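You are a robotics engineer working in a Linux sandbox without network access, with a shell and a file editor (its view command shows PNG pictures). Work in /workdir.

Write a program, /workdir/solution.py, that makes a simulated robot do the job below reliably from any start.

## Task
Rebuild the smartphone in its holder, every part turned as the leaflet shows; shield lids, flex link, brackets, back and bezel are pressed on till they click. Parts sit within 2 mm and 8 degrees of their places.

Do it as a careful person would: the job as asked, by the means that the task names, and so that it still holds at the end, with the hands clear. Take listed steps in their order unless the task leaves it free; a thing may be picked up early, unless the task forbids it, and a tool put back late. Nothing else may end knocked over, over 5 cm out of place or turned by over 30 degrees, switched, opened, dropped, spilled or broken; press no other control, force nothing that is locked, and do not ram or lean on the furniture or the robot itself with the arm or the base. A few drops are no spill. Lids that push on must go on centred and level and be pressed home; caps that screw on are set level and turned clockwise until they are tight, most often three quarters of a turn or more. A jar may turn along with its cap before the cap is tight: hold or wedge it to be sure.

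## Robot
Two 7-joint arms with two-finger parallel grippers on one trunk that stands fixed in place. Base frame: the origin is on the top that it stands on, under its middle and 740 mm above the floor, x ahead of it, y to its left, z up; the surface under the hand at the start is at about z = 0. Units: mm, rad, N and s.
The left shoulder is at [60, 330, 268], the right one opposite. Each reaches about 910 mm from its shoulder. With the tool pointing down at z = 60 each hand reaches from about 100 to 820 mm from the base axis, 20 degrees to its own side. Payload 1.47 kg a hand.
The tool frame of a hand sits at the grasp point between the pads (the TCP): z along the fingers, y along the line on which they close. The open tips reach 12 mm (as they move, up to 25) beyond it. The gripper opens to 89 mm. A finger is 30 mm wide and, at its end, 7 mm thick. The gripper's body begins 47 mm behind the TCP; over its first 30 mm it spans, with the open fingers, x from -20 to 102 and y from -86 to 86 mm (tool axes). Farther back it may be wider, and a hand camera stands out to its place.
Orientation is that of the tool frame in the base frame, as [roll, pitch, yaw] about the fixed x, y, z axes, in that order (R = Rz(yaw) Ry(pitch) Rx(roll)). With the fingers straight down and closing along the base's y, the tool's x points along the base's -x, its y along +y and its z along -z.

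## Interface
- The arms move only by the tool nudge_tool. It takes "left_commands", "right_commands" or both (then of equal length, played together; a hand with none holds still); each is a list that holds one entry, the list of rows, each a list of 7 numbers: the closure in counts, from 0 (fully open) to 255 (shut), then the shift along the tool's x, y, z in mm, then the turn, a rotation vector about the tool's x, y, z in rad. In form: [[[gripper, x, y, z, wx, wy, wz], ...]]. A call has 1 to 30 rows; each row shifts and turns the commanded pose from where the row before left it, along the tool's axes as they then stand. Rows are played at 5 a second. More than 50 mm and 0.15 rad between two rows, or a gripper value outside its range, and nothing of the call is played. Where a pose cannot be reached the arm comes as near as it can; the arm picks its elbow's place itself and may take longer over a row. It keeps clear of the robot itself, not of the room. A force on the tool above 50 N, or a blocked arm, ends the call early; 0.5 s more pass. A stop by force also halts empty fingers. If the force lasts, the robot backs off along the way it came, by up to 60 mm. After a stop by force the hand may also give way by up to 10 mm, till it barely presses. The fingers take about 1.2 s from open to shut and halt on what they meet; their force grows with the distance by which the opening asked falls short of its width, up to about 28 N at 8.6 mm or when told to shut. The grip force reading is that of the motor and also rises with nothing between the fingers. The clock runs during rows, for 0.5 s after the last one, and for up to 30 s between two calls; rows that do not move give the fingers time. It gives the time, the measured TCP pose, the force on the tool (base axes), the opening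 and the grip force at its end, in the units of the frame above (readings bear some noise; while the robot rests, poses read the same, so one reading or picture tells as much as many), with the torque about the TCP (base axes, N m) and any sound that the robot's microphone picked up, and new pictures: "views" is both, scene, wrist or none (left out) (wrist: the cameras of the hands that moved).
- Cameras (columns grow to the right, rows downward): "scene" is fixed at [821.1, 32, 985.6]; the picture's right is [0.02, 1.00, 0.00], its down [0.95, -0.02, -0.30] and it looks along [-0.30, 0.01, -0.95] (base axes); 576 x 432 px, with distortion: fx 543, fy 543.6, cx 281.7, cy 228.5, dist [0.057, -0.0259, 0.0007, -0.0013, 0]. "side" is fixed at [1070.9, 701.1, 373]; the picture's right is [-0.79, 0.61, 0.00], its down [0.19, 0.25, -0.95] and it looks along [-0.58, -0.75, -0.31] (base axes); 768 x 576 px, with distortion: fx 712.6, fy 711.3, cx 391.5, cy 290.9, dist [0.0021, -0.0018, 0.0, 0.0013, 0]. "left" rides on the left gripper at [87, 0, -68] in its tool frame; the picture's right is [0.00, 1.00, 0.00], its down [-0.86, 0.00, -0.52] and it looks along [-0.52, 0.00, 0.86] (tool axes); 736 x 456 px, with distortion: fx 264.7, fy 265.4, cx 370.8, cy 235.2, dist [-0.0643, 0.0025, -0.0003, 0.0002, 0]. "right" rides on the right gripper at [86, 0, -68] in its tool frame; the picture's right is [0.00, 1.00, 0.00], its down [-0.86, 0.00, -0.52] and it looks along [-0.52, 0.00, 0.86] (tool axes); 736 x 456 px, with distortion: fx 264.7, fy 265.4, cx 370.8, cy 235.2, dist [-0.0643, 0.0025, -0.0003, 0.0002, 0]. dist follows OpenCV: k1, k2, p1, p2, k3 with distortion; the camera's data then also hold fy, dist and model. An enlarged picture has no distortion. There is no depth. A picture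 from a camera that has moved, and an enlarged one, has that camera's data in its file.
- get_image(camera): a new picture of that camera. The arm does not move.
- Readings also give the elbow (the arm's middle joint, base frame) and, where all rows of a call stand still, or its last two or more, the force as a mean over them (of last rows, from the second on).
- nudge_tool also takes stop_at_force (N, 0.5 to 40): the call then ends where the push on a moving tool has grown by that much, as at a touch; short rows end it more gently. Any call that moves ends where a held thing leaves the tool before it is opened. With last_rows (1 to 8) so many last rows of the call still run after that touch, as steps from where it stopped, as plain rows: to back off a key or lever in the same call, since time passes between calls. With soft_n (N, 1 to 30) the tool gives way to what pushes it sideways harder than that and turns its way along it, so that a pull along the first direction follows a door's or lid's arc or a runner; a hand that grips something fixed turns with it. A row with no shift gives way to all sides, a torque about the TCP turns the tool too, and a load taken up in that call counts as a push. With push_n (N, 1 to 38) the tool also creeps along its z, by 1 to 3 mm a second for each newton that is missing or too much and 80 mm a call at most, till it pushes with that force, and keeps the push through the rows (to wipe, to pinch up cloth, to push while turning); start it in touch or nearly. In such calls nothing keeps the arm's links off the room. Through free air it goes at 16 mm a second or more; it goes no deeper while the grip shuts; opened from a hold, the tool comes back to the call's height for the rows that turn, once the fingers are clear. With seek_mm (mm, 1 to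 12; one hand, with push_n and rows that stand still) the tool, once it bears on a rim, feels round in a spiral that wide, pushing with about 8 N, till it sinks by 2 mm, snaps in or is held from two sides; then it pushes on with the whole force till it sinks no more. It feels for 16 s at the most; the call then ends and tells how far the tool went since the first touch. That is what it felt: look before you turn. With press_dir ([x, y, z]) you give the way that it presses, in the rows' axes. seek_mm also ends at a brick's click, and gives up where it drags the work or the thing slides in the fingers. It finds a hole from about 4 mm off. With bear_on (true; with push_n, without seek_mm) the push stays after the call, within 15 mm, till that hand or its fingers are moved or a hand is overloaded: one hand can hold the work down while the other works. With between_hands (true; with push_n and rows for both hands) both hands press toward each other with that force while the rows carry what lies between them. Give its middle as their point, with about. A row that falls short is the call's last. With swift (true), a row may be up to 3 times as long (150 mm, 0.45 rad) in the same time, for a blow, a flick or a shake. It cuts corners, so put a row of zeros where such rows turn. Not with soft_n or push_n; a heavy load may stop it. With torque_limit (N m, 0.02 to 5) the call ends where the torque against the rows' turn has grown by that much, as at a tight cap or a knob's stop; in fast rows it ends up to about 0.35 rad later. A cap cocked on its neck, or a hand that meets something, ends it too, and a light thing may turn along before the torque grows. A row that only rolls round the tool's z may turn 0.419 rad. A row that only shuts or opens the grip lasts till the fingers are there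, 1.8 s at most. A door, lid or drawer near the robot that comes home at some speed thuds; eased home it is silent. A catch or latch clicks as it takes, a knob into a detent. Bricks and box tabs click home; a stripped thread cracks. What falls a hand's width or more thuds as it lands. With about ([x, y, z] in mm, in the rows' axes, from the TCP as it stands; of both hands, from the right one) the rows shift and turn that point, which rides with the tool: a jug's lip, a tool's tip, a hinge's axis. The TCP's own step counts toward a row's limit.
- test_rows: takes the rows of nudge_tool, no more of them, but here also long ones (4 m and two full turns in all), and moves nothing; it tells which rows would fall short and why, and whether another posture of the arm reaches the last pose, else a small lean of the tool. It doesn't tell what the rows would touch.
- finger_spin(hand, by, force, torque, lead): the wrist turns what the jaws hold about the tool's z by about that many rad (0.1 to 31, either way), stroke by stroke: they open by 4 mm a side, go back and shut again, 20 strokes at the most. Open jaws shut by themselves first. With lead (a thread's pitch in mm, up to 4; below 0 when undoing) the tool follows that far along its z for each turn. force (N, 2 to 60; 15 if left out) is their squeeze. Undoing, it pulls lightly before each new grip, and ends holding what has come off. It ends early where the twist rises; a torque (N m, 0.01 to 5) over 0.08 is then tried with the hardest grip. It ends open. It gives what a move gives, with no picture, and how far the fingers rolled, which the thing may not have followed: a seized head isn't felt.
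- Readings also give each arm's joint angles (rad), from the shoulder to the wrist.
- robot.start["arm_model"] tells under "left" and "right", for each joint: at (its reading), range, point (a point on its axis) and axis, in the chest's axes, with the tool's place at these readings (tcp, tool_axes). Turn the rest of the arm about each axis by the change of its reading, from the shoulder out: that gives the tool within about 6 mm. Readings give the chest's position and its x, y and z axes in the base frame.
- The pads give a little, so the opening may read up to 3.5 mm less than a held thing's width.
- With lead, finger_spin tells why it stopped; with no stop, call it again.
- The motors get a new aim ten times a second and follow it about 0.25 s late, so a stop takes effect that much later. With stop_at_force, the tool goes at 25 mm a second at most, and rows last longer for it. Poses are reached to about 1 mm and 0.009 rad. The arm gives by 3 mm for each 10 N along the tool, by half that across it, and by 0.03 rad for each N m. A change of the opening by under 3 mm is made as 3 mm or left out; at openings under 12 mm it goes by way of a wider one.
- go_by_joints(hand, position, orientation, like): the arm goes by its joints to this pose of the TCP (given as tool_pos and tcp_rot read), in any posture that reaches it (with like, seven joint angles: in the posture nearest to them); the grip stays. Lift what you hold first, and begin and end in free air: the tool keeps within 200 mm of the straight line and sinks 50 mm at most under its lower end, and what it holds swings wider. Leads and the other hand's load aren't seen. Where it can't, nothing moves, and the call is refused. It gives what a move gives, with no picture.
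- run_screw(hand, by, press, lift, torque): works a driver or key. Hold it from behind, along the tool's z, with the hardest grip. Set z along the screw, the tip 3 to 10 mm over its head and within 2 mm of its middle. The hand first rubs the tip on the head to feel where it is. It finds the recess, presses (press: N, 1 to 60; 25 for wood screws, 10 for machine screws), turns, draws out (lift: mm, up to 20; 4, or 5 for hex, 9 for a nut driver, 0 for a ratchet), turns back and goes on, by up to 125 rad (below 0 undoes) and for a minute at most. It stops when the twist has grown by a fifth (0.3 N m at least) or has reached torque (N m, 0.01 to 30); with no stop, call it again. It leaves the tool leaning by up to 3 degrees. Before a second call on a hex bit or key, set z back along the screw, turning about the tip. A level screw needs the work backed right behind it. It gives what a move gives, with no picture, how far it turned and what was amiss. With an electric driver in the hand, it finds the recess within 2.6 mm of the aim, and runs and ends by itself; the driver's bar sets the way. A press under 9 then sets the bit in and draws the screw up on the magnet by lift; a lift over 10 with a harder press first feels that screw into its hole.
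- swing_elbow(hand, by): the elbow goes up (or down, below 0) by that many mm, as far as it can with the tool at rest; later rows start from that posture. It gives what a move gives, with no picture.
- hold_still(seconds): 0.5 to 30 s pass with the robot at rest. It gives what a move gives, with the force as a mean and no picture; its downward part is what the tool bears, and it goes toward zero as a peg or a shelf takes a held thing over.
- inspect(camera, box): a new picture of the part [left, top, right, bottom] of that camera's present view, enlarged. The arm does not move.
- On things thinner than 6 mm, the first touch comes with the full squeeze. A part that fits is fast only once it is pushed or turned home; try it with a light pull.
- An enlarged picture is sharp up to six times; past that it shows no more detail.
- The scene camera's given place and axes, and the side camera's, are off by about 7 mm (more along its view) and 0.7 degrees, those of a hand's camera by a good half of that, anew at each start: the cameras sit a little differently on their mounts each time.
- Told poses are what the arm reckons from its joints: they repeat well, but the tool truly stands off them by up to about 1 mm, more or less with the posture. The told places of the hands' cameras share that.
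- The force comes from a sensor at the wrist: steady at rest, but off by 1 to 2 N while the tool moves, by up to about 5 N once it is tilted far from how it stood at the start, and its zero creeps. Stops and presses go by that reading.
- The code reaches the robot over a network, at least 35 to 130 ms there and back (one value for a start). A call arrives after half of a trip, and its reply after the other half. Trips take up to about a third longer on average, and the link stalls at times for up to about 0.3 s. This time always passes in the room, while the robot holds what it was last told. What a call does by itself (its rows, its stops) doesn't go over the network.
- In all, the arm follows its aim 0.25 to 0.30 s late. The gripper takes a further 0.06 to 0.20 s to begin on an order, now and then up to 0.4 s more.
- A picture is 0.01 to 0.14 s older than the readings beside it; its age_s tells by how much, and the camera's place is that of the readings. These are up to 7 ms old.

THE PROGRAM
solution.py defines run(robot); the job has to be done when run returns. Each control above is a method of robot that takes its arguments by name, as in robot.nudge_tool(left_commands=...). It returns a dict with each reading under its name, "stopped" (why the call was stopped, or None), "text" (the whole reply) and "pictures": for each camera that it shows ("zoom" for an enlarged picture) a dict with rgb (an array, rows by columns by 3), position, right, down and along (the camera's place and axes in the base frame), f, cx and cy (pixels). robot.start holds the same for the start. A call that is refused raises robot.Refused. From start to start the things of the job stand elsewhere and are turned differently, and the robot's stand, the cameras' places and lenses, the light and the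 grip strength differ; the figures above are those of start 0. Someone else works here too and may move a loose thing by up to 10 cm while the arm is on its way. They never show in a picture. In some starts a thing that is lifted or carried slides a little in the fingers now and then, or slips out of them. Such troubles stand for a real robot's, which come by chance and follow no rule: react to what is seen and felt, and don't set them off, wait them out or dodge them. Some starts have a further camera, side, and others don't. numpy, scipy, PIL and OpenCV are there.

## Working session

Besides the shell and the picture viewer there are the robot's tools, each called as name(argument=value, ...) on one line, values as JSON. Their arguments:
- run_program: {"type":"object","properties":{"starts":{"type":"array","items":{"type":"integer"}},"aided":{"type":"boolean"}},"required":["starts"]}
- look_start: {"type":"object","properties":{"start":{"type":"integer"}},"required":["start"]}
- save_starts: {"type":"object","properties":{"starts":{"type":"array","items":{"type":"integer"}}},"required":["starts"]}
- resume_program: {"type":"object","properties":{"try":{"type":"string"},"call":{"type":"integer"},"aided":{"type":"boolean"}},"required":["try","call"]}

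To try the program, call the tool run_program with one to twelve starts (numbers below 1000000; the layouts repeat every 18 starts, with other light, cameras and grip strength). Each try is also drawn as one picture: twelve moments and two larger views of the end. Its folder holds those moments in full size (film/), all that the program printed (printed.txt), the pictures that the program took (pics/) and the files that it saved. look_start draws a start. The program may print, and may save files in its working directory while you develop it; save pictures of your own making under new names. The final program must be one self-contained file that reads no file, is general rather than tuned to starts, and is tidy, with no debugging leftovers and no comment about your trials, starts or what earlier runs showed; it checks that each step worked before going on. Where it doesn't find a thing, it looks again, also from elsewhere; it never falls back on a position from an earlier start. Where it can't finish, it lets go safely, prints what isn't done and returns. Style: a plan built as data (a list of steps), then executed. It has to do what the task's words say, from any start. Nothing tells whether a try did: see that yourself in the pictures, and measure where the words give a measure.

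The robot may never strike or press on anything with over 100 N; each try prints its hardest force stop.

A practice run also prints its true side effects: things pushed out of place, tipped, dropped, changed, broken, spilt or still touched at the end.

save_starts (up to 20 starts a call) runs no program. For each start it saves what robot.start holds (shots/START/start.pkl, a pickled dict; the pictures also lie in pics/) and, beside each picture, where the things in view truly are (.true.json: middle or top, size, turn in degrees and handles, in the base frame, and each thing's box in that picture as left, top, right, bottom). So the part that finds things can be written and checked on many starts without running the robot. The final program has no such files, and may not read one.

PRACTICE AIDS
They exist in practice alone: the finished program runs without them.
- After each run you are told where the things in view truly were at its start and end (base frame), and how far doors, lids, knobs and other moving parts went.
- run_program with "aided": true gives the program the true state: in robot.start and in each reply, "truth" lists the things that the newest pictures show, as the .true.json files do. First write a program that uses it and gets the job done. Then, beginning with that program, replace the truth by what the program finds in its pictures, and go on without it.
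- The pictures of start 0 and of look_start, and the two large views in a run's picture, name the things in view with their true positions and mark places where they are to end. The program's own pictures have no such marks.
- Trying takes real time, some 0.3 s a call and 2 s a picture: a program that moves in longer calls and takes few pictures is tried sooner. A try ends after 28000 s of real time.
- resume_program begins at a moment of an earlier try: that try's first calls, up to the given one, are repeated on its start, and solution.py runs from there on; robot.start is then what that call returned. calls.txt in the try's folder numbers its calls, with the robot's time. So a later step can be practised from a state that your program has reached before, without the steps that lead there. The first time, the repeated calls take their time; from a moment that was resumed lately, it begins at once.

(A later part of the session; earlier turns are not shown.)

```bash
cd /workdir; cat src/e_sight.py src/f_grasp.py
```

```text
# ---------------------------------------------------------------- finding things in pictures

def edge_field(image, floor):
    """The direction of the edges at each pixel, as the doubled angle's cosine and sine; faint ones count for less."""
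    gx, gy = (cv2.Sobel(image, cv2.CV_32F, *d, scale=1 / 8) for d in ((1, 0), (0, 1)))
    tensor = cv2.GaussianBlur(np.dstack([np.sum(gy * gy - gx * gx, 2), -np.sum(2 * gx * gy, 2)]), (0, 0), 0.6)
    return tensor / (np.linalg.norm(tensor, axis=2, keepdims=True) + floor)


def doubled(direction):
    angle = 2 * np.arctan2(direction[..., 1], direction[..., 0])
    return np.stack([np.cos(angle), np.sin(angle)], -1)


class Plan:
    """A piece of a view, redrawn as seen from above on the level of its middle."""

    def __init__(self, view, middle, half, pitch):
        self.view, self.middle, self.pitch = view, np.array(middle, float), pitch
        self.count = (np.broadcast_to(half, 2) / pitch).astype(int)
        x, y = np.meshgrid(*((np.arange(-2 * n, 2 * n + 2) - 0.5) * pitch / 2 for n in self.count))
        pixels = view.project(self.middle + np.dstack([x, y, 0 * x]))
        image = cv2.resize(np.sqrt(view.sample(pixels) + 10), None, fx=0.5, fy=0.5, interpolation=cv2.INTER_AREA)
        self.image = cv2.GaussianBlur(image, (0, 0), 0.6)
        self.seen = view.inside(pixels[::2, ::2]) & ~view.hidden(pixels[::2, ::2])
        self.field = edge_field(self.image, 0.06) * self.seen[..., None]

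    def place(self, cell):
        return self.middle + np.array([*(cell - self.count) * self.pitch, 0])

    def match(self, shape, pose):
        """How well the edges of the shape, turned and raised as in pose, suit each place of the plan."""
        pose = pose.moved((self.middle - pose(shape.middle)) * (1, 1, 0))
        eye = self.view.pose.p
        index, points, _ = shape.contour(pose.inv(eye))
        ends = [pose(points + t * shape.along[index]) for t in (0, 0.1)]
        a, b = (eye + (e - eye) * (self.middle[2] - eye[2]) / (e[:, 2:] - eye[2]) for e in ends)
        cells = np.round((a - self.middle)[:, :2] / self.pitch).astype(int)
        half = np.abs(cells).max(0)
        kernel = np.zeros((2 * half[1] + 1, 2 * half[0] + 1, 2), np.float32)
        np.add.at(kernel, tuple((cells + half).T[::-1]), doubled(b - a) / len(a))
        padded = cv2.copyMakeBorder(self.field, half[1], half[1], half[0], half[0], cv2.BORDER_CONSTANT)
        return cv2.matchTemplate(padded, kernel, cv2.TM_CCORR), pose

    def search(self, shape, poses, keep=2):
        """The best matches among the poses, each shifted anywhere in the plan, as (score, pose)."""
        found = []
        for pose in poses:
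            scores, pose = self.match(shape, pose)
            for _ in range(keep):
                _, score, _, cell = cv2.minMaxLoc(scores)
                found.append((score, pose.moved(self.place(cell) - self.middle)))
                cv2.circle(scores, cell, 5, -1, -1)
        return sorted(found, key=lambda item: -item[0])

    def shows(self, colour):
        return np.sum(likeness(colour, self.image[self.seen] ** 2 - 10) > 0.5) > 10

    def spots(self):
        """Places where edges of several directions lie close together, as round a small thing."""
        field = edge_field(self.image, 0.4) * self.seen[..., None]
        mass = cv2.GaussianBlur(np.linalg.norm(field, axis=2), (0, 0), 6.5)
        mass -= np.linalg.norm(cv2.GaussianBlur(field, (0, 0), 6.5), axis=2)
        peaks = (mass > 0.1) & (mass == cv2.dilate(mass, np.ones((9, 9))))
        return [self.place(cell[::-1]) for cell in np.argwhere(peaks)]

    def bare(self, step):
        """Places on the bare mat, each with its distance from the nearest edge of anything."""
        mat = likeness("white", self.image.reshape(-1, 3) ** 2 - 10).reshape(self.seen.shape) > 0.4
        plain = mat & self.seen & (np.linalg.norm(edge_field(self.image, 0.4), axis=2) < 0.15)
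        room = cv2.distanceTransform(np.pad(plain, 1).astype(np.uint8), cv2.DIST_L2, 5)[1:-1, 1:-1] * self.pitch
        cells = step * np.argwhere(room[::step, ::step] > 18)
        return [(self.place(cell[::-1]), room[tuple(cell)]) for cell in cells]

    def clutter(self, own):
        """A map (0 or 1) of the things with sharp edges, other than the block own; shadows are too soft to count."""
        eye, corners = self.view.pose.p, own.corners()
        shadow = eye + (corners - eye) * (self.middle[2] - eye[2]) / (corners[:, 2:] - eye[2])
        outline = cv2.convexHull(np.round((shadow - self.middle)[:, :2] / self.pitch + self.count).astype(np.int32))
        fine, coarse = (cv2.GaussianBlur(self.image.mean(2), (0, 0), mm / self.pitch) for mm in (0.4, 1))
        edges = ((np.abs(fine - coarse) > 0.16) & self.seen).astype(np.uint8)
        cv2.fillConvexPoly(edges, outline, 0)
        cv2.polylines(edges, [outline], True, 0, int(6 / self.pitch))
        edges = cv2.morphologyEx(edges, cv2.MORPH_OPEN, np.ones((2, 2)))
        return cv2.morphologyEx(edges, cv2.MORPH_CLOSE, np.ones((int(7 / self.pitch) + 1,) * 2))

    def sample(self, chart, points):
        cells = np.round((points - self.middle)[:, :2] / self.pitch + self.count).astype(int)
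        return chart[tuple(np.clip(cells, 0, 2 * self.count).T[::-1])]


@dataclass(eq=False)
class Sighting:
    """Where a part seems to lie, and how well (0 to 1) the pictures bear that out."""
    part: Part
    pose: Pose
    score: float

    @property
    def middle(self):
        return self.pose(self.part.shape.middle)

    def covers(self, place, margin=2.0):
        bounds = self.part.shape.bounds(self.pose)
        return np.all(np.abs(bounds.pose.inv((*place[:2], self.middle[2]))) < np.maximum(bounds.half + margin, 1))

    def rivals(self, other):
        return apart(self.middle, other.middle) < 7 or self.covers(other.middle) or other.covers(self.middle)


def sort_out(sightings):
    """The best sighting of each part, with no two of them in one place."""
    chosen = {}
    for sighting in sorted(sightings, key=lambda s: -s.score):
        if sighting.part not in chosen and not any(map(sighting.rivals, chosen.values())):
            chosen[sighting.part] = sighting
    return chosen


def attitudes(part, step, leans):
    """The turns in which a part may lie, tipped by each of the leans."""
    axes = {1: (X, Y, -X, -Y), 2: (X, Y), 4: (X,)}[part.turns]
    for lean in leans:
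        level = lean in (0, np.pi)
        for axis in axes[:1] if level else axes:
            for yaw in spread(2 * np.pi / (part.turns if level else 1), step):
                yield turn(yaw * Z) @ turn(lean * axis)


def best_depth(views, shape, pose):
    """Slide a pose along the first view's line of sight to where the other views see it too."""
    sight = views[0].pose.p - pose(shape.middle)
    poses = [pose.moved(sight * rise / sight[2]) for rise in np.arange(-14, 14.1, 0.7)]

    def support(view, q):
        index, points, _ = shape.contour(pose.inv(view.pose.p))
        a, b = (view.project(q(points + t * shape.along[index])) for t in (0, 0.1))
        field = cv2.remap(view.field, a[None].astype(np.float32), None, cv2.INTER_LINEAR)[0]
        return np.mean(np.sum(field * doubled(b - a), 1))

    return max(poses, key=lambda q: sum(support(view, q) for view in views[1:]))


def recognise(views, part, middle, half, leans=(0,), blocks=(), tries=2):
    """The best sightings of a part whose middle lies within half of the given one."""
    shape = part.shape
    pitch = float(np.clip(shape.radius / 28, 0.4, 2))
    plan = Plan(views[0], middle + shape.size[2] / 2 * Z, np.add(half, shape.radius), pitch)
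    if not all(plan.shows(piece.colour) for piece in shape.pieces[:1 if any(leans) else 3] if any(HUES.get(piece.colour, ()))):
        return []
    turns = attitudes(part, min(2.6 * pitch / shape.radius, 0.2), leans)
    matches = plan.search(shape, [Pose(middle - R @ shape.middle, R) for R in turns])
    matches = [(score * colour_score(views[:1], shape, pose), pose) for score, pose in matches[:15 * tries]]
    starts, found = [], []
    for score, pose in sorted(matches, key=lambda item: -item[0]):
        if score > 0.15 and len(starts) < tries and all(
                np.linalg.norm(pose.p - q.p) + shape.radius * np.linalg.norm(pose.R - q.R) > 8 * pitch for q in starts):
            starts.append(pose)
    for pose in starts:
        lean = 0.2 if any(leans) else 0.005
        pose = best_depth(views, shape, pose) if views[1:] else pose
        pose, score = fit(views, shape, pose, (3, 3, 3, lean, lean, 0.2), blocks=blocks)
        shown = max(view.sees(pose(shape.point), blocks, 0).mean() for view in views)
        found.append(Sighting(part, pose, score * min(1, shown / 0.55) * colour_score(views, shape, pose, blocks) ** 0.7))
    return sorted(found, key=lambda sighting: -sighting.score)


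def search_near(view, shape, pose, within, pitch=0.4):
    """The pose, shifted sideways by up to within to where the view shows the shape best."""
    level = pose(shape.middle) + shape.size[2] / 2 * Z
    return Plan(view, level, shape.radius + within, pitch).search(shape, [pose], 1)[0]


def find_sheet(view):
    """The leaflet, which leans back between the robot and the mat."""
    shifts = np.array([(x, y, 0) for x in range(220, 400, 6) for y in range(-360, 361, 6)])
    found = []
    for yaw in np.arange(-0.3, 0.31, 0.025):
        pose = flat(0, 0, 0, yaw) @ SHEET_LEAN
        a, b = (view.project(pose(SHEET.point + t * SHEET.along) + shifts[:, None]) for t in (0, 1))
        field = cv2.remap(view.field, a.astype(np.float32), None, cv2.INTER_LINEAR)
        scores = np.sum(field * doubled(b - a), 2).mean(1)
        found.append((scores.max(), pose.moved(shifts[scores.argmax()])))
    return fit([view], SHEET, max(found, key=lambda item: item[0])[1], (10, 10, 3, 0.01, 0.01, 0.05))


def find_frame_near(view, guess, riders=()):
    """The frame's pose as one view has it, whose camera may be a centimetre off its told place."""
    found = [Plan(view, guess.p + dz * Z, 130, 1.0).search(HOLDER, [guess.moved(dz * Z)], 1)[0]
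             for dz in range(-12, 13, 3)]
    tries = sorted(found, key=lambda item: -item[0])[:3]
    return max((fit([view], FRAME, pose, (5, 5, 5, 0.02, 0.02, 0.05), (8, 5, 3, 2, 1.5), riders=riders)
                for _, pose in tries), key=lambda item: item[1])


def solve_camera(arm, frame, edges):
    """Set where the hand's camera truly sits from views of the frame's edges; gives the frame's pose."""
    def misses(x):
        for e in edges:
            e.view.correct(arm.camera @ Pose(x[6:9], turn(x[9:12])), 1 + x[12])
        return np.concatenate([e.misses(frame.moved(x[:3] + own, x[3:6]))
                               for e, own in zip(edges, x[13:].reshape(-1, 3))])

    x = np.zeros(13 + 3 * len(edges))
    for scale in (5, 2, 0.5, 0.3):
        x = solve(misses, x, np.concatenate([e.weight * e.trust for e in edges]),
                  lambda y: np.r_[y[6:9] / 10, y[12] / 0.003, y[13:] / 0.1], scale)
    arm.camera, arm.zoom = arm.camera @ Pose(x[6:9], turn(x[9:12])), 1 + x[12]
    return frame.moved(x[:3], x[3:6])


# ---------------------------------------------------------------- choosing grasps and strokes

PICK_GAP, RELEASE_GAP, SQUEEZE = 5.0, 3.0, 2.0
SHOVE = 16.0
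STEP_SCATTER = 0.25


@dataclass
class Grasp:
    """How the hand holds a part: the tool's pose in the part's axes, and where the part is then taken."""
    tool: Pose
    body: Box
    width: float
    cost: float
    gap: float = PICK_GAP
    spare: float = 0.6      # how much higher the fingers may stay
    seat: Pose = None       # None: the part is only set aside
    lift: float = 0.0       # how far above its seat the fingers come to rest on something
    floor: float = 0.0      # how far above its seat they have to stay, lest they upset a neighbour
    tips: bool = False      # the hand tips over as it sets it aside

    def soles(self, tool):
        return tool(finger_soles(self.width, self.gap))

    def sweeps(self, tool, points):
        """Which of the points lie under the open fingers."""
        x, y, _ = np.abs(tool.inv(points)).T
        return (x < 17.5) & (y > self.width / 2 - 1) & (y < (self.width + self.gap) / 2 + 8.5)


def seat_grasps(part, blocks, tippy):
    """The grasps on a part that lies flat, rated by how far the fingers let it go in (frame axes)."""
    for body, side in itertools.product(part.bodies, part.sides):
        width = (body.h, body.w)[side % 2]
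        for offset in np.arange(-10.5, 11, 1.5) if width + PICK_GAP < FULL_WIDTH else ():
            tool = upright(body.x, body.y, body.z1 - part.depth + tip_length(width), side * np.pi / 2)
            tool = tool @ Pose((offset, 0, 0))
            soles = tool(finger_soles(width, RELEASE_GAP))
            for seat in part.seats():
                lift = max(0.0, -headroom(seat(soles), blocks, 0.3))
                floor = 1.2 - headroom(seat(soles), tippy, 0.3)
                height = max(lift, floor, part.rim - 1.4)
                room = min((b.distance(seat(soles) + height * Z).min() for b in tippy), default=np.inf)
                cost = 0.003 * offset ** 2 + height + max(0, 2 - room)
                yield Grasp(tool, body, width, cost, seat=seat, lift=lift, floor=floor)


def rough_grasps(part, pose):
    """The grasps that bring a part, however it lies, to a bare place and a step nearer to lying flat.

    A part on its side or back is taken at the fingers' corner, so that the tipped hand can set it down.
    """
    up = pose.R[:, 2]
    for body, side in itertools.product(part.bodies, part.sides):
        box, quarter = body.placed(pose), turn(side * np.pi / 2 * Z)
        axis, width = pose.R @ quarter @ Y, (body.h, body.w)[side % 2]
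        if abs(axis[2]) > 0.5 or width + PICK_GAP > FULL_WIDTH:
            continue
        tool = upright(*box.pose.p[:2], 0, np.arctan2(-axis[0], axis[1]))
        faces = [box.pose(box.half * [quarter @ (t, sign, z) for t in np.linspace(-1, 1, 29) for z in SIGNS])
                 for sign in SIGNS]
        extent = np.ptp(tool.inv(box.corners()), axis=0)
        lean, reach = np.arctan2(up @ tool.R[:, 0], up[2]), max(12, extent[0] / 2 - 8)
        tips, cost = abs(lean) > 0.87, 3 * abs(axis[2])
        if tips:
            offsets = (10, 11.5) if not -2.6 < lean < 0 else ()
            cost += (up[2] < -0.5) * (width < max(body.w, body.h)) + max(0, tool.inv(pose.p)[0] / 10)
        else:
            offsets = np.linspace(-reach, reach, 17)
        for offset in offsets:
            heights = [face[np.abs(tool.inv(face)[:, 0] - offset) < 15, 2] for face in faces]
            if all(map(len, heights)):
                top = min(map(max, heights))
                depth = max(part.depth, 0.6 * (top - min(map(min, heights))))
                grip = tool.moved((top - depth + tip_length(width)) * Z) @ Pose((offset, 0, 0))
                yield Grasp(pose.inv @ grip, body, width, cost + 0.6 * (offset / reach) ** 2, extent[1] - width + PICK_GAP,
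                            spare=depth - min(part.depth, 3.5) + 0.6, tips=tips)


class Surroundings:
    """What stands round a loose part: known things, whatever else a view shows, and where the fingers have failed."""

    def __init__(self, sighting, view, blocks, leaflet, failed, on_holder):
        self.part, self.blocks, self.leaflet = sighting.part, blocks, leaflet
        self.plan = Plan(view, sighting.middle, self.part.shape.radius + 45, 0.5)
        self.clutter = self.plan.clutter(self.part.shape.bounds(sighting.pose)) * (not on_holder)
        self.suspects = [(points, self.plan.sample(self.clutter, points) + 0.02) for points in failed]

    def hindrance(self, points, spare=0.0):
        """A cost for bringing the points down to where they are."""
        lowest_points = points[points[:, 2] < points[:, 2].min() + 1]
        return (2 * max(0, -headroom(points, self.blocks, 1.2) - spare)
                + min(1.5, 60 * self.plan.sample(self.clutter, lowest_points).mean())
                + max(0, 4 - self.leaflet.distance(points).min()))

    def rate(self, grasp, pose):
        tool = pose @ grasp.tool
        return grasp.cost + self.hindrance(grasp.soles(tool), grasp.spare) + sum(
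            min(4, 8 * np.average(grasp.sweeps(tool, points), weights=odds)) for points, odds in self.suspects)

    def shoves(self, pose):
        """Strokes of the shut fingers that push the part to where it is easier to take: cost, start and end."""
        level = pose.R[:, np.argmin(np.abs(pose.R[2]))]
        corners = np.vstack([body.placed(pose).corners() for body in self.part.bodies])
        for side in range(4):
            tool = upright(*corners.mean(0)[:2], tip_length(0), np.arctan2(level[1], level[0]) + side * np.pi / 2)
            way, local = -SHOVE * tool.R[:, 1], tool.inv(corners)
            outcome = min((self.rate(grasp, pose.moved(way)) for grasp in rough_grasps(self.part, pose.moved(way))), default=4)
            path = np.vstack([corners + t * way + 1.5 * Z for t in (0.4, 0.7, 1)])
            outcome += min(6, 2 * max(0, -headroom(path, self.blocks, -0.5)))
            near = corners[local[:, 1] > local[:, 1].max() - 3, 2]
            for share in np.linspace(-1, 1, 7):
                start = tool @ Pose((share * (np.ptp(local[:, 0]) / 2 + 8), local[:, 1].max() + TIP_THICKNESS + 2.5, 0))
                soles = np.vstack([start.moved(t * way)(finger_soles(0)) for t in (0, 0.5, 1)])
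                lift = max(corners[:, 2].min() + 1, 0.7 - headroom(soles, self.blocks, 0.7))
                start = start.moved(lift * Z)
                cost = outcome + self.hindrance(start(finger_soles(0)), 1) + 3 * max(0, 2 + lift - near.max()) + share ** 2
                cost += sum(4 * np.average(np.abs(start.inv(points)[:, :2] / (16, 7)).max(1) < 1, weights=odds)
                            for points, odds in self.suspects)
                yield cost, start, start.moved(way)


def presses_on(top, blocks):
    """Poses of the shut fingers on the spot top, each with the room that is left over other things."""
    for side in range(4):
        for offset in (0, -4, 4, -8, 8):
            tool = upright(top[0], top[1], top[2] + tip_length(0), side * np.pi / 2) @ Pose((offset, 0, 0))
            yield tool, min(headroom(tool(finger_soles(0)), blocks, 0.7), 0.8) - 0.02 * abs(offset)


def strokes_on(part, pose, blocks):
    """Sideways strokes of the shut fingers that push a part back over its seat: merit, start and end (frame axes)."""
    seat = min(part.seats(), key=partial(part.misfit, pose))
    for box, side in itertools.product(part.bodies, range(4)):
        tool = seat @ upright(box.x, box.y, tip_length(0), side * np.pi / 2)
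        corners = pose([(box.x + i * box.w / 2, box.y + j * box.h / 2, box.z1) for i in SIGNS for j in SIGNS])
        reach, half = tool.inv(corners)[:, 1], (box.h, box.w)[side % 2] / 2
        overhang, edge = reach.max() - half, corners[np.argsort(reach)[2:], 2].mean() - seat.p[2]
        for offset in np.arange(-12, 12.1, 3):
            end = tool @ Pose((offset, half + TIP_THICKNESS, 0))
            start = end @ Pose((0, max(overhang, 0) + 2, 0))
            soles = np.vstack([each(finger_soles(0)) for each in (start, end)])
            lift = max(edge - 4.5, 0.3 - headroom(soles, blocks, 0.3))
            need = np.clip(overhang, 0, 2) + 0.1 * overhang + edge - box.z1
            merit = need + np.interp(edge - lift, (0.3, 1, 3.5), (-3, 0, 0.8)) - 0.02 * abs(offset)
            yield merit, start.moved(lift * Z), end.moved(lift * Z)


def best_step(tool, held, goal, part):
    """The step that is likely to bring a held part nearest to its goal, as a shift and a turn.

    The arm moves by whole millimetres, and not exactly; a lean by half degrees makes up the fractions.
    """
    corners = part.corners()
    level = np.round(rotvec_of(goal.R @ (tool @ held).R.T) / ANGLE_STEP)
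    steps = []
    for lean in itertools.product(range(-3, 4), range(-3, 4), range(-1, 2)):
        rotvec = (level + lean) * ANGLE_STEP
        pose = tool.moved(0, rotvec) @ held
        for shift in np.round(goal.p - pose.p) * np.array([(1, 1, 1), (0, 0, 1)]):
            errors = goal.inv(pose(corners) + shift) - corners
            error = np.hypot(np.abs(errors[:, :2]).max(), STEP_SCATTER * shift[:2].any())
            steps.append((error + 0.15 * np.ptp(errors[:, 2]) + 0.03 * rotvec.any(), shift, rotvec))
    return min(steps, key=lambda step: step[0])[1:]
```

```bash
cd /workdir; cat src/g_bench.py src/h_stock.py
```

```text
# ---------------------------------------------------------------- the bench: arms, leaflet and holder

STATIONS = (110, -110, 330, -330, 550, -550)
OTHER_STATIONS = (10, 220, -220, 440, -440)
NEAR, FAR, STRIP = 270, 730, 110


class Bench:
    """Knows where the holder stands and what is in it. One arm works at a time, and the other is parked."""

    def __init__(self, robot):
        self.arms = [Arm(robot, side) for side in ("left", "right")]
        self.arm, self.parked = self.arms[0], set()
        self.frames, self.seated = {}, []

    @property
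    def frame(self):
        """The frame's pose, as the working arm has it."""
        return self.frames[self.arm]

    @property
    def mat(self):
        return self.frame.p[2] - FRAME_HEIGHT

    @property
    def riders(self):
        return [(part.shape, Pose(part.seat)) for part in self.seated]

    @property
    def other(self):
        return next(arm for arm in self.arms if arm is not self.arm)

    @property
    def tippy(self):
        return [part.shape.bounds(Pose(part.seat)) for part in self.seated if part.tippy]

    def built(self, frame=Pose(), without=None):
        return FRAME.blocks(frame) + [b for part in self.seated if part is not without
                                      for b in part.shape.blocks(frame @ Pose(part.seat))]

    def on_holder(self, place, margin=0):
        return np.all(np.abs(self.frame.inv(place)[:2]) < FRAME.size[:2] / 2 + margin)

    def has_seated(self, sighting):
        """Whether what was seen is in truth a part in its seat."""
        return any(np.linalg.norm(sighting.middle - self.frame(part.seat + part.shape.middle)) < 3 for part in self.seated)

    def use(self, arm):
        for other in self.arms:
            if other is not arm:
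                self.park(other)
        self.parked.discard(arm)
        self.arm = arm
        return arm

    def easiest(self, options):
        """The cost, arm and choice of the best of the options, each a cost, the tool poses it needs and a choice."""
        winner = np.inf, None, None
        for cost, tools, choice in sorted(options, key=lambda option: option[0]):
            for arm in self.arms:
                total = cost + 0.2 * (arm is not self.arm)
                for tool in tools:
                    total += arm.strain(tool) if total < winner[0] else 0
                if total < winner[0]:
                    winner = total, arm, choice
        return winner

    def arm_for(self, y):
        """The working arm if that line of the table suits it, else the other."""
        return self.use(self.arm if y * self.arm.sign > -60 else self.other)

    def park(self, arm):
        if arm not in self.parked:
            arm.travel(upright(360, 480 * arm.sign, 360, np.pi + 0.4 * arm.sign))
            self.parked.add(arm)

    def overview(self, y, reach):
        """A picture of the strip of table across y, from high above."""
        arm = self.arm
        arm.set_opening(FULL_WIDTH)
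        arm.face(np.array([(NEAR + FAR) / 2, y, 0]), np.pi + arm.sign * np.pi / 2 * np.array(SIGNS), 300, 0, -0.33)
        return arm.look([(x, y + s * reach, 0) for x in (NEAR, FAR) for s in SIGNS], 0)

    def find_leaflet(self):
        """Learn where the leaflet stands, which the arms have to keep clear of."""
        arm = self.arm
        for x, y, z in ((330, 130, 450), (380, 220, 480), (380, 150, 400)):
            arm.travel(upright(x, y, z, np.pi, 0.25))
            view = arm.look([(250, side, height) for side in (-400, 600) for height in (0, 300)])
            sheet, score = find_sheet(view)
            log('leaflet', fmt(sheet), round(score, 2)); keep('leaf', view, P=sheet)  # DEV
            if score > 0.5:
                for each in self.arms:
                    each.leaflet = block(sheet, (-210, -155, -8), (210, 148.5, 0))
                return
        raise Setback("the leaflet was not found")

    def find_holder(self):
        arm = self.use(self.arm)
        for y in arm.sign * np.array([80, -120, 280, 0]):
            plan = Plan(self.overview(y, 200), ((NEAR + FAR) / 2, y, FRAME_HEIGHT + 4), (280, 240), 1.6)
            guess = plan.search(HOLDER, [flat(*plan.middle, yaw) for yaw in spread(2 * np.pi, 0.04)], 1)[0][1]
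            arm.face(guess.p, arm.outward(guess.p) + np.array([0, -1, 1]), 230, 0.1)
            view = arm.look_at(FRAME, guess, 25)
            frame, score = max((find_frame_near(view, guess.moved(0, yaw * Z), self.riders) for yaw in (0, np.pi)),
                               key=lambda item: item[1])
            log('holder', fmt(guess), fmt(frame), round(score, 2)); keep('holder', view, F=frame)  # DEV
            if score > 0.65:
                self.frames = self.frames or dict.fromkeys(self.arms, flat(*guess.p, frame.yaw))
                return self.note_frame(frame)
        raise Setback("the holder was not found")

    def note_frame(self, seen):
        """The holder is loose: follow its slide over the mat."""
        slide = flat(*seen.p[:2], 0, seen.yaw) @ flat(*self.frame.p[:2], 0, self.frame.yaw).inv
        self.frames = {arm: slide @ frame for arm, frame in self.frames.items()}

    def sight_frame(self, view, blocks=()):
        """The frame's exact pose in a close view, or None where the holder has gone."""
        def fitted(start):
            return fit([view], FRAME, start, (1, 1, 0.06, 0.001, 0.001, 0.003), (9, 5, 2.5, 1.5), blocks, self.riders)

        frame, score = fitted(self.frame)
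        if score < 0.7:
            starts = (self.frame @ flat(x, y, 0) for x in (-1.5, 0, 1.5) for y in (-1.5, 0, 1.5))
            frame, score = max(map(fitted, starts), key=lambda item: item[1])
        if apart(frame.p, self.frame.p) > 0.8:
            frame, score = fitted(Pose((*frame.p[:2], self.frame.p[2]), frame.R))
        log('   frame', frame.p - self.frame.p, round(np.degrees(wrap(frame.yaw - self.frame.yaw)), 2), round(score, 2))  # DEV
        if score < 0.5:
            keep('noframe', view, F=frame)  # DEV
            return None
        self.note_frame(frame)
        return frame

    def tied(self, view, blocks=()):
        """The view in the frame's axes, or None where the holder has gone."""
        frame = self.sight_frame(view, blocks)
        return frame and view.relative_to(frame)

    def examine(self, part=None):
        """Views of a part's seat, or of the whole frame, from aslant and from straight above (frame axes)."""
        arm = self.use(self.arm)
        shape, seat = (part or BACK).shape, Pose((part or BACK).seat)
        arm.set_opening(FULL_WIDTH)
        for _ in range(2):
            place, views = self.frame @ seat, []
            yaws = heading(arm.aim) + np.array([0, 1, -1, 2]) * np.pi / 2 if part else place.yaw + np.array([0, np.pi])
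            for slant in (0.55, 0):
                arm.face(place(shape.middle), yaws, 140 + shape.radius / 3, slant)
                views.append(self.tied(arm.look_at(shape, place, 35 - shape.radius / 4), shape.blocks(place) if part else ()))
                if views[-1]: keep('after' if part else 'review', views[-1], part=(part or BACK).name, P=seat)  # DEV
            if all(views):
                return views
            self.find_holder()
        raise Setback("the holder keeps moving")

    def sight_seat(self, views, part):
        """How far a part is from its seat, as the views have it; infinite where it does not show there."""
        blocks, found = self.built(without=part), []
        for shift in (0 * Z, *(2 * sign * axis + Z for axis in (X, Y) for sign in SIGNS)):
            seen, score = fit(views, part.shape, Pose(part.seat + shift), (1, 1, 1, 0.1, 0.1, 0.1), (9, 5, 3, 2, 1.5), blocks)
            found.append((score * colour_score(views, part.shape, seen, blocks) ** 0.7 - 0.08 * shift.any(), seen))
        score, seen = max(found, key=lambda item: item[0])
        log('  seat', part.name, fmt(Pose(part.seat).inv @ seen), round(part.offset(seen), 2), round(score, 2))  # DEV
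        return part.offset(seen) if score > 0.35 else np.inf

    def displaced(self):
        """The parts that lie loose and uncovered in the frame and have left their seats."""
        views = self.examine()
        loose = [part for part in self.seated if not part.clicks and views[-1].sees(
            part.corners() + part.seat + part.shape.size[2] * Z, self.built(without=part)).mean() > 0.6]
        return [part for part in loose if self.sight_seat(views, part) > 1.15]

    def calibrate(self, side):
        """Learn where a hand's camera sits by looking at the frame from all round, and where its tips end."""
        arm = self.use(next(arm for arm in self.arms if arm.side == side))
        stations = [(-2.4, 0.3, 0.55, 170), (-1.9, 0, 0.7, 135), (-1.3, -0.35, -0.1, 150), (-0.6, 0, 0.25, 230),
                    (0.1, 0, 0.7, 130), (0.7, 0.3, 0.55, 190), (1.3, -0.35, -0.1, 150), (2.2, 0, 0.7, 135)]
        arm.set_opening(FULL_WIDTH)
        edges = []
        for wrist, pitch, slant, distance in stations:
            tools = (arm.viewpoint(self.frame.p, arm.outward(self.frame.p) + wrist, distance, s, pitch)
                     for s in (slant, slant - 0.3, slant + 0.3))
            tool = next((tool for tool in tools if arm.strain(tool) < 2.5), None)
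            if tool:
                arm.travel(tool)
                view = arm.look_at(FRAME, self.frame)
                seen, score = find_frame_near(view, self.frame)
                log('  cal view', seen.p - self.frame.p, round(score, 2))  # DEV
                if score > 0.7 and apart(seen.p, self.frame.p) < 18:
                    edges.append(find_edges(view, FRAME, seen, 1.5))
        if len(edges) < 5:
            self.find_holder()
            raise Setback(f"the {side} camera saw too little of the frame")
        self.frames[arm] = solve_camera(arm, self.frame, edges)
        log('cal', fmt(self.frame), arm.camera.p, arm.zoom, len(edges))  # DEV

    def gauge_tips(self):
        """Touch the frame, to learn where the finger tips are in the camera's pictures."""
        arm = self.arm
        arm.set_opening(0)
        arm.travel(min((self.frame @ upright(14, -14, tip_length(0) + 4, k * np.pi / 2) for k in (1, 3)), key=arm.strain))
        touched = arm.feel(7, stride=1)
        frame = self.sight_frame(arm.look_at(FRAME, self.frame))
        tips = arm.pose((0, 0, tip_length(0)))
        arm.set_opening(10)
        arm.rise(20)
        if not (touched and frame):
            self.find_holder()
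            raise Setback("the finger tips missed the frame")
        arm.tip_error = frame.inv(tips)[2]
        log('tip error', arm.tip_error)  # DEV


# ---------------------------------------------------------------- the loose parts

LIKELY, SURE = 0.3, 0.5
PATCH = 85


def odd_leans(part):
    """The angles, other than flat, at which a part may come to lie."""
    return (0.2, 0.55, np.pi) if min(part.shape.size[:2]) > 25 else (0.3, 0.65, np.pi / 2, np.pi)


class Stock:
    """Finds the loose parts: a survey from high above gives leads, and a close look settles each of them."""

    def __init__(self, bench):
        self.bench = bench
        self.leads, self.spots, self.bare = [], [], []
        self.stands, self.whereabouts, self.fixtures, self.doubted = {}, {}, [], []
        self.strict, self.wary = True, 0

    @property
    def wanted(self):
        return [part for part in PARTS if part not in self.bench.seated]

    def blocks(self, without):
        return [b for part, lead in sort_out(self.leads).items() if part is not without and lead.score > SURE
                for b in part.shape.blocks(lead.pose)]

    def forget(self, part):
        self.leads = [lead for lead in self.leads if lead.part is not part]

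    def expect_near(self, part, place):
        """The part has left the place where it lay and is now somewhere round this one."""
        self.forget(part)
        self.whereabouts[part] = place

    def expect(self, part, pose):
        self.expect_near(part, pose.p)
        self.leads.append(Sighting(part, pose, 0.9))

    def clear(self, sighting):
        """Forget what was seen where the sighting is."""
        self.leads = [lead for lead in self.leads if not lead.rivals(sighting)]
        self.spots = [(place, view) for place, view in self.spots if not sighting.covers(place)]

    def take(self, sighting):
        """The part has been picked up; its stand, if it had one, stays behind."""
        part, pose = sighting.part, sighting.pose
        self.clear(sighting)
        self.doubted = []
        self.fixtures = [place for place in self.fixtures if not sighting.covers(place)]
        if abs(pose.p[2] - STAND_HEIGHT - self.bench.mat) < 2 and pose.tilt < 0.07 and not self.bench.on_holder(pose.p):
            self.stands.setdefault(part, pose)
        self.expect(part, pose)

    def doubt(self, sighting):
        """What speaks against a sighting: that it has led to nothing, or that an empty stand may look like that."""
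        place, plain = sighting.middle, sighting.pose.tilt > 1 and sighting.part in self.whereabouts
        stand = plain and (any(apart(place, fixture) < 8 for fixture in self.fixtures)
                           or any(Sighting(part, pose, 1).covers(place) for part, pose in self.stands.items()))
        return self.strict * (0.25 * stand + 0.05 * sum(apart(place, other) < 6 for other in self.doubted))

    def survey(self, y):
        """Note the large parts, the small things and the bare places in the strip of table across y."""
        bench = self.bench
        arm = bench.use(bench.arms[int(y < 0)])
        view = bench.overview(y, STRIP + 30)
        middle, half = np.array([(NEAR + FAR) / 2, y, bench.mat]), np.array([(FAR - NEAR) / 2, STRIP + 5])
        self.leads = [lead for lead in self.leads if abs(lead.middle[1] - y) > STRIP - 10]
        self.spots, self.bare = ([item for item in items if abs(item[0][1] - y) > STRIP] for items in (self.spots, self.bare))
        for part in self.wanted:
            if part.large:
                self.leads += recognise([view], part, middle + (STAND_HEIGHT + part.shape.middle[2]) * Z, half - (20, 0))
        plan = Plan(view, middle + 4 * Z, half + 25, 1.0)
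        self.bare += [(place, room) for place, room in plan.bare(12) if abs(place[1] - y) <= STRIP]
        large = [lead for lead in sort_out(self.leads).values() if lead.part.large and lead.score > 0.65]
        places = [place for place in plan.spots() if np.all(np.abs(place - middle)[:2] < half)
                  and not bench.on_holder(place) and not any(lead.covers(place, -1) for lead in large)
                  and (arm.leaflet.pose.inv(place)[2] > 0 or arm.leaflet.distance(place) > 100)]
        places.sort(key=lambda place: place[1])
        self.fixtures += [] if self.whereabouts else places
        keep('over', view, y=y, spots=np.array(places), bare=self.bare)  # DEV
        while places:
            group = places[:1]
            for place in sorted(places[1:], key=lambda other: apart(other, group[0])):
                if np.all(np.ptp([*group, place], axis=0)[:2] < (135, 70)):
                    group.append(place)
            places = [place for place in places if not any(place is member for member in group)]
            zoom = arm.look(group, 22)
            keep('zoom', zoom, y=y, spots=np.array(group))  # DEV
            self.spots += [(place, zoom) for place in group]
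            self.leads += [lead for place in group for part in self.wanted if not part.large
                           for lead in self.guess(part, place, zoom, (0,))]
        self.leads = [lead for lead in self.leads if lead.score > LIKELY]
        log('survey', y, len(self.spots), [(l.part.name[:9], l.middle[:2].round(), round(l.score, 2)) for l in sort_out(self.leads).values() if abs(l.middle[1] - y) < 115])  # DEV

    def guess(self, part, place, view, leans):
        """Leads for a part at a spot, on the mat or, if it is of the kind that comes on one, on a stand."""
        height = self.bench.mat + STAND_HEIGHT * (part.clicks or part.turns == 1) + part.shape.middle[2]
        return recognise([view], part, np.array([*place[:2], height]), max(12, part.shape.radius), leans)

    def comb(self, part, place, spin=0.0):
        """Search the patch round a place, on the mat and on the holder, for a part that lies any way up."""
        bench = self.bench
        arm = bench.arm_for(place[1])
        arm.set_opening(FULL_WIDTH)
        place = np.array([*place[:2], bench.mat])
        arm.face(place, arm.outward(place) + spin + np.array([0, -0.8, 0.8, -1.6, 1.6]), 230 + part.shape.radius, 0.15)
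        view = arm.look([place], PATCH + part.shape.radius)
        heights = (0, 12, FRAME_HEIGHT + 2) if bench.on_holder(place, PATCH) else (0,)
        leads = [lead for height in heights for leans in ((0,), odd_leans(part))
                 for lead in recognise([view], part, place + (height + part.shape.middle[2]) * Z, PATCH, leans, tries=4)
                 if lead.score > LIKELY and not bench.has_seated(lead)
                 and bench.on_holder(lead.middle, 10 if height else -10) == bool(height)]
        self.leads += [Sighting(part, lead.pose, lead.score - apart(lead.middle, place) / 1000) for lead in leads]
        keep('comb', view, part=part.name, place=place)  # DEV
        log('comb', place, [(l.middle.round(), round(np.degrees(l.pose.tilt)), round(l.score, 2), self.doubt(l)) for l in sorted(leads, key=lambda l: -l.score)[:5]])  # DEV

    def searches(self, part, last):
        """Ever wider searches for a part that was last seen at a place."""
        lines = [line for stations in (STATIONS, OTHER_STATIONS) for line in sorted(stations, key=lambda y: abs(y - last[1]))]
        patches = [(x, y) for x in np.linspace(NEAR + 70, FAR - 70, 3) for y in np.arange(-560, 561, 160)]
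        return [*(partial(self.comb, part, last, spin) for spin in (0, 1.5) if part in self.whereabouts),
                partial(self.survey, np.clip(last[1], -550, 550)), partial(self.comb, part, self.bench.frame.p),
                *(partial(self.survey, line) for line in lines[:6]),
                *(partial(self.comb, part, patch) for patch in sorted(patches, key=partial(apart, last))[:6]),
                *(partial(self.survey, line) for line in lines[6:]),
                *(partial(self.comb, part, patch, 1.5) for patch in sorted(patches, key=partial(apart, last)))]

    def seek(self, part, wary):
        """The part's sighting from near by and the views behind it, or None; wary counts the setbacks in a row."""
        lead = max((lead for lead in self.leads if lead.part is part), key=lambda lead: lead.score, default=None)
        trusted = lead and lead.score > 0.65
        last = lead.middle if trusted else self.whereabouts.get(part, lead.middle if lead else self.bench.frame.p)
        self.wary, self.strict, tried = wary, True, []
        found = self.follow(part, SURE, 1 if trusted else 3)
        if not (found or trusted or part in self.whereabouts):
            found = self.follow_odd(part, tried)
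        searches = self.searches(part, last)
        for number, search in enumerate(searches[:8] + searches):
            if not found:
                self.strict = number < 8
                search()
                found = self.follow(part, SURE) or self.follow_odd(part, tried)
        return found

    def follow_odd(self, part, tried):
        """Try the spots that nothing else explains for the part lying askew."""
        known = [lead for lead in sort_out(self.leads).values() if lead.score > 0.65]
        for place, view in self.spots:
            old = part in self.whereabouts and any(apart(place, fixture) < 3 for fixture in self.fixtures)
            if not (old or any(place is other for other in tried) or any(lead.covers(place, -1) for lead in known)):
                tried.append(place)
                self.leads += self.guess(part, place, view, odd_leans(part))
        return self.follow(part, LIKELY)

    def follow(self, part, least, count=3):
        """Look closely at the part's best leads."""
        def promise(lead):
            rival = max((other.score for other in self.leads if other.part is not part and other.rivals(lead)), default=0)
            return lead.score - self.doubt(lead) - max(0, rival - lead.score) * (1 if self.strict else 0.4)

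        for _ in range(count):
            lead = max((lead for lead in self.leads if lead.part is part), key=promise, default=None)
            if not lead or promise(lead) < least:
                return None
            found = self.close_up(lead)
            if found:
                return found

    def close_up(self, lead):
        """Settle what lies at a lead; gives the sighting and the views if it is the lead's part."""
        bench, part, place = self.bench, lead.part, lead.middle
        arm = bench.arm_for(place[1])
        arm.set_opening(min(FULL_WIDTH, 30 + part.shape.radius))
        rivals = {part} | {other.part for other in self.leads if other.rivals(lead) and other.score > 0.4}
        blocks = bench.built(bench.frame) if bench.on_holder(place, 30) else []
        yaws = arm.outward(place) + np.roll([0, 0.8, -0.8, 1.6, -1.6, 2.4, -2.4], -(self.wary % 5))
        views, found = [], []
        for slant, leans in ((0, None), (0.55, None if self.wary else (0,)), (0.55, (0, *odd_leans(part)))):
            arm.face(place, yaws, 140 + 40 * slant + part.shape.radius, slant)
            views.append(arm.look([place], part.shape.radius + 25))
            keep('close', views[-1], part=part.name, P=lead.pose)  # DEV
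            if leans:
                found = [sighting for each in rivals for lean in leans
                         for sighting in recognise(views, each, place, 14, (lean,), blocks) if not bench.has_seated(sighting)]
                face_up = {s.part for s in found if s.pose.tilt < 1 and s.score > SURE}
                found = sort_out(Sighting(s.part, s.pose, s.score - 0.08 * (s.pose.tilt > 0.03)) for s in found
                                 if s.pose.tilt < 2.4 or s.part not in face_up)
                log('  close', part.name, place, [(s.part.name[:9], s.middle, round(np.degrees(s.pose.tilt)), round(s.score, 2), self.doubt(s)) for s in found.values()])  # DEV
                if part in found and found[part].score > 0.72:
                    break
            now = arm.outward(place) + wrap(heading(arm.aim) - arm.outward(place))
            yaws = now + (np.array([1.2, -1.2, 0.7, -0.7]) if slant else np.array([0, 0.8, -0.8, 1.6, -1.6]))
        found = {s.part: s for s in found.values() if s.score - self.doubt(s) > SURE - 0.07 * (not self.strict)}
        self.leads = [other for other in self.leads if other.part is not part or not other.rivals(lead)]
        for sighting in found.values():
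            self.clear(sighting)
        self.leads += [Sighting(s.part, s.pose, s.score + 0.3) for s in found.values()]
        return (found[part], views) if part in found else None

    def bare_places(self, part, near, lane):
        """Places where the part can be set down with a lane of that length round it, the best first."""
        others = self.blocks(part) + FRAME.blocks(self.bench.frame)
        need = part.shape.radius + 28 + lane
        rated = [(max(0, need - min(room, *(b.distance(place) for b in others))) / 4 + apart(place, near) / 150, place)
                 for place, room in self.bare]
        return sorted(rated, key=lambda item: item[0])
```

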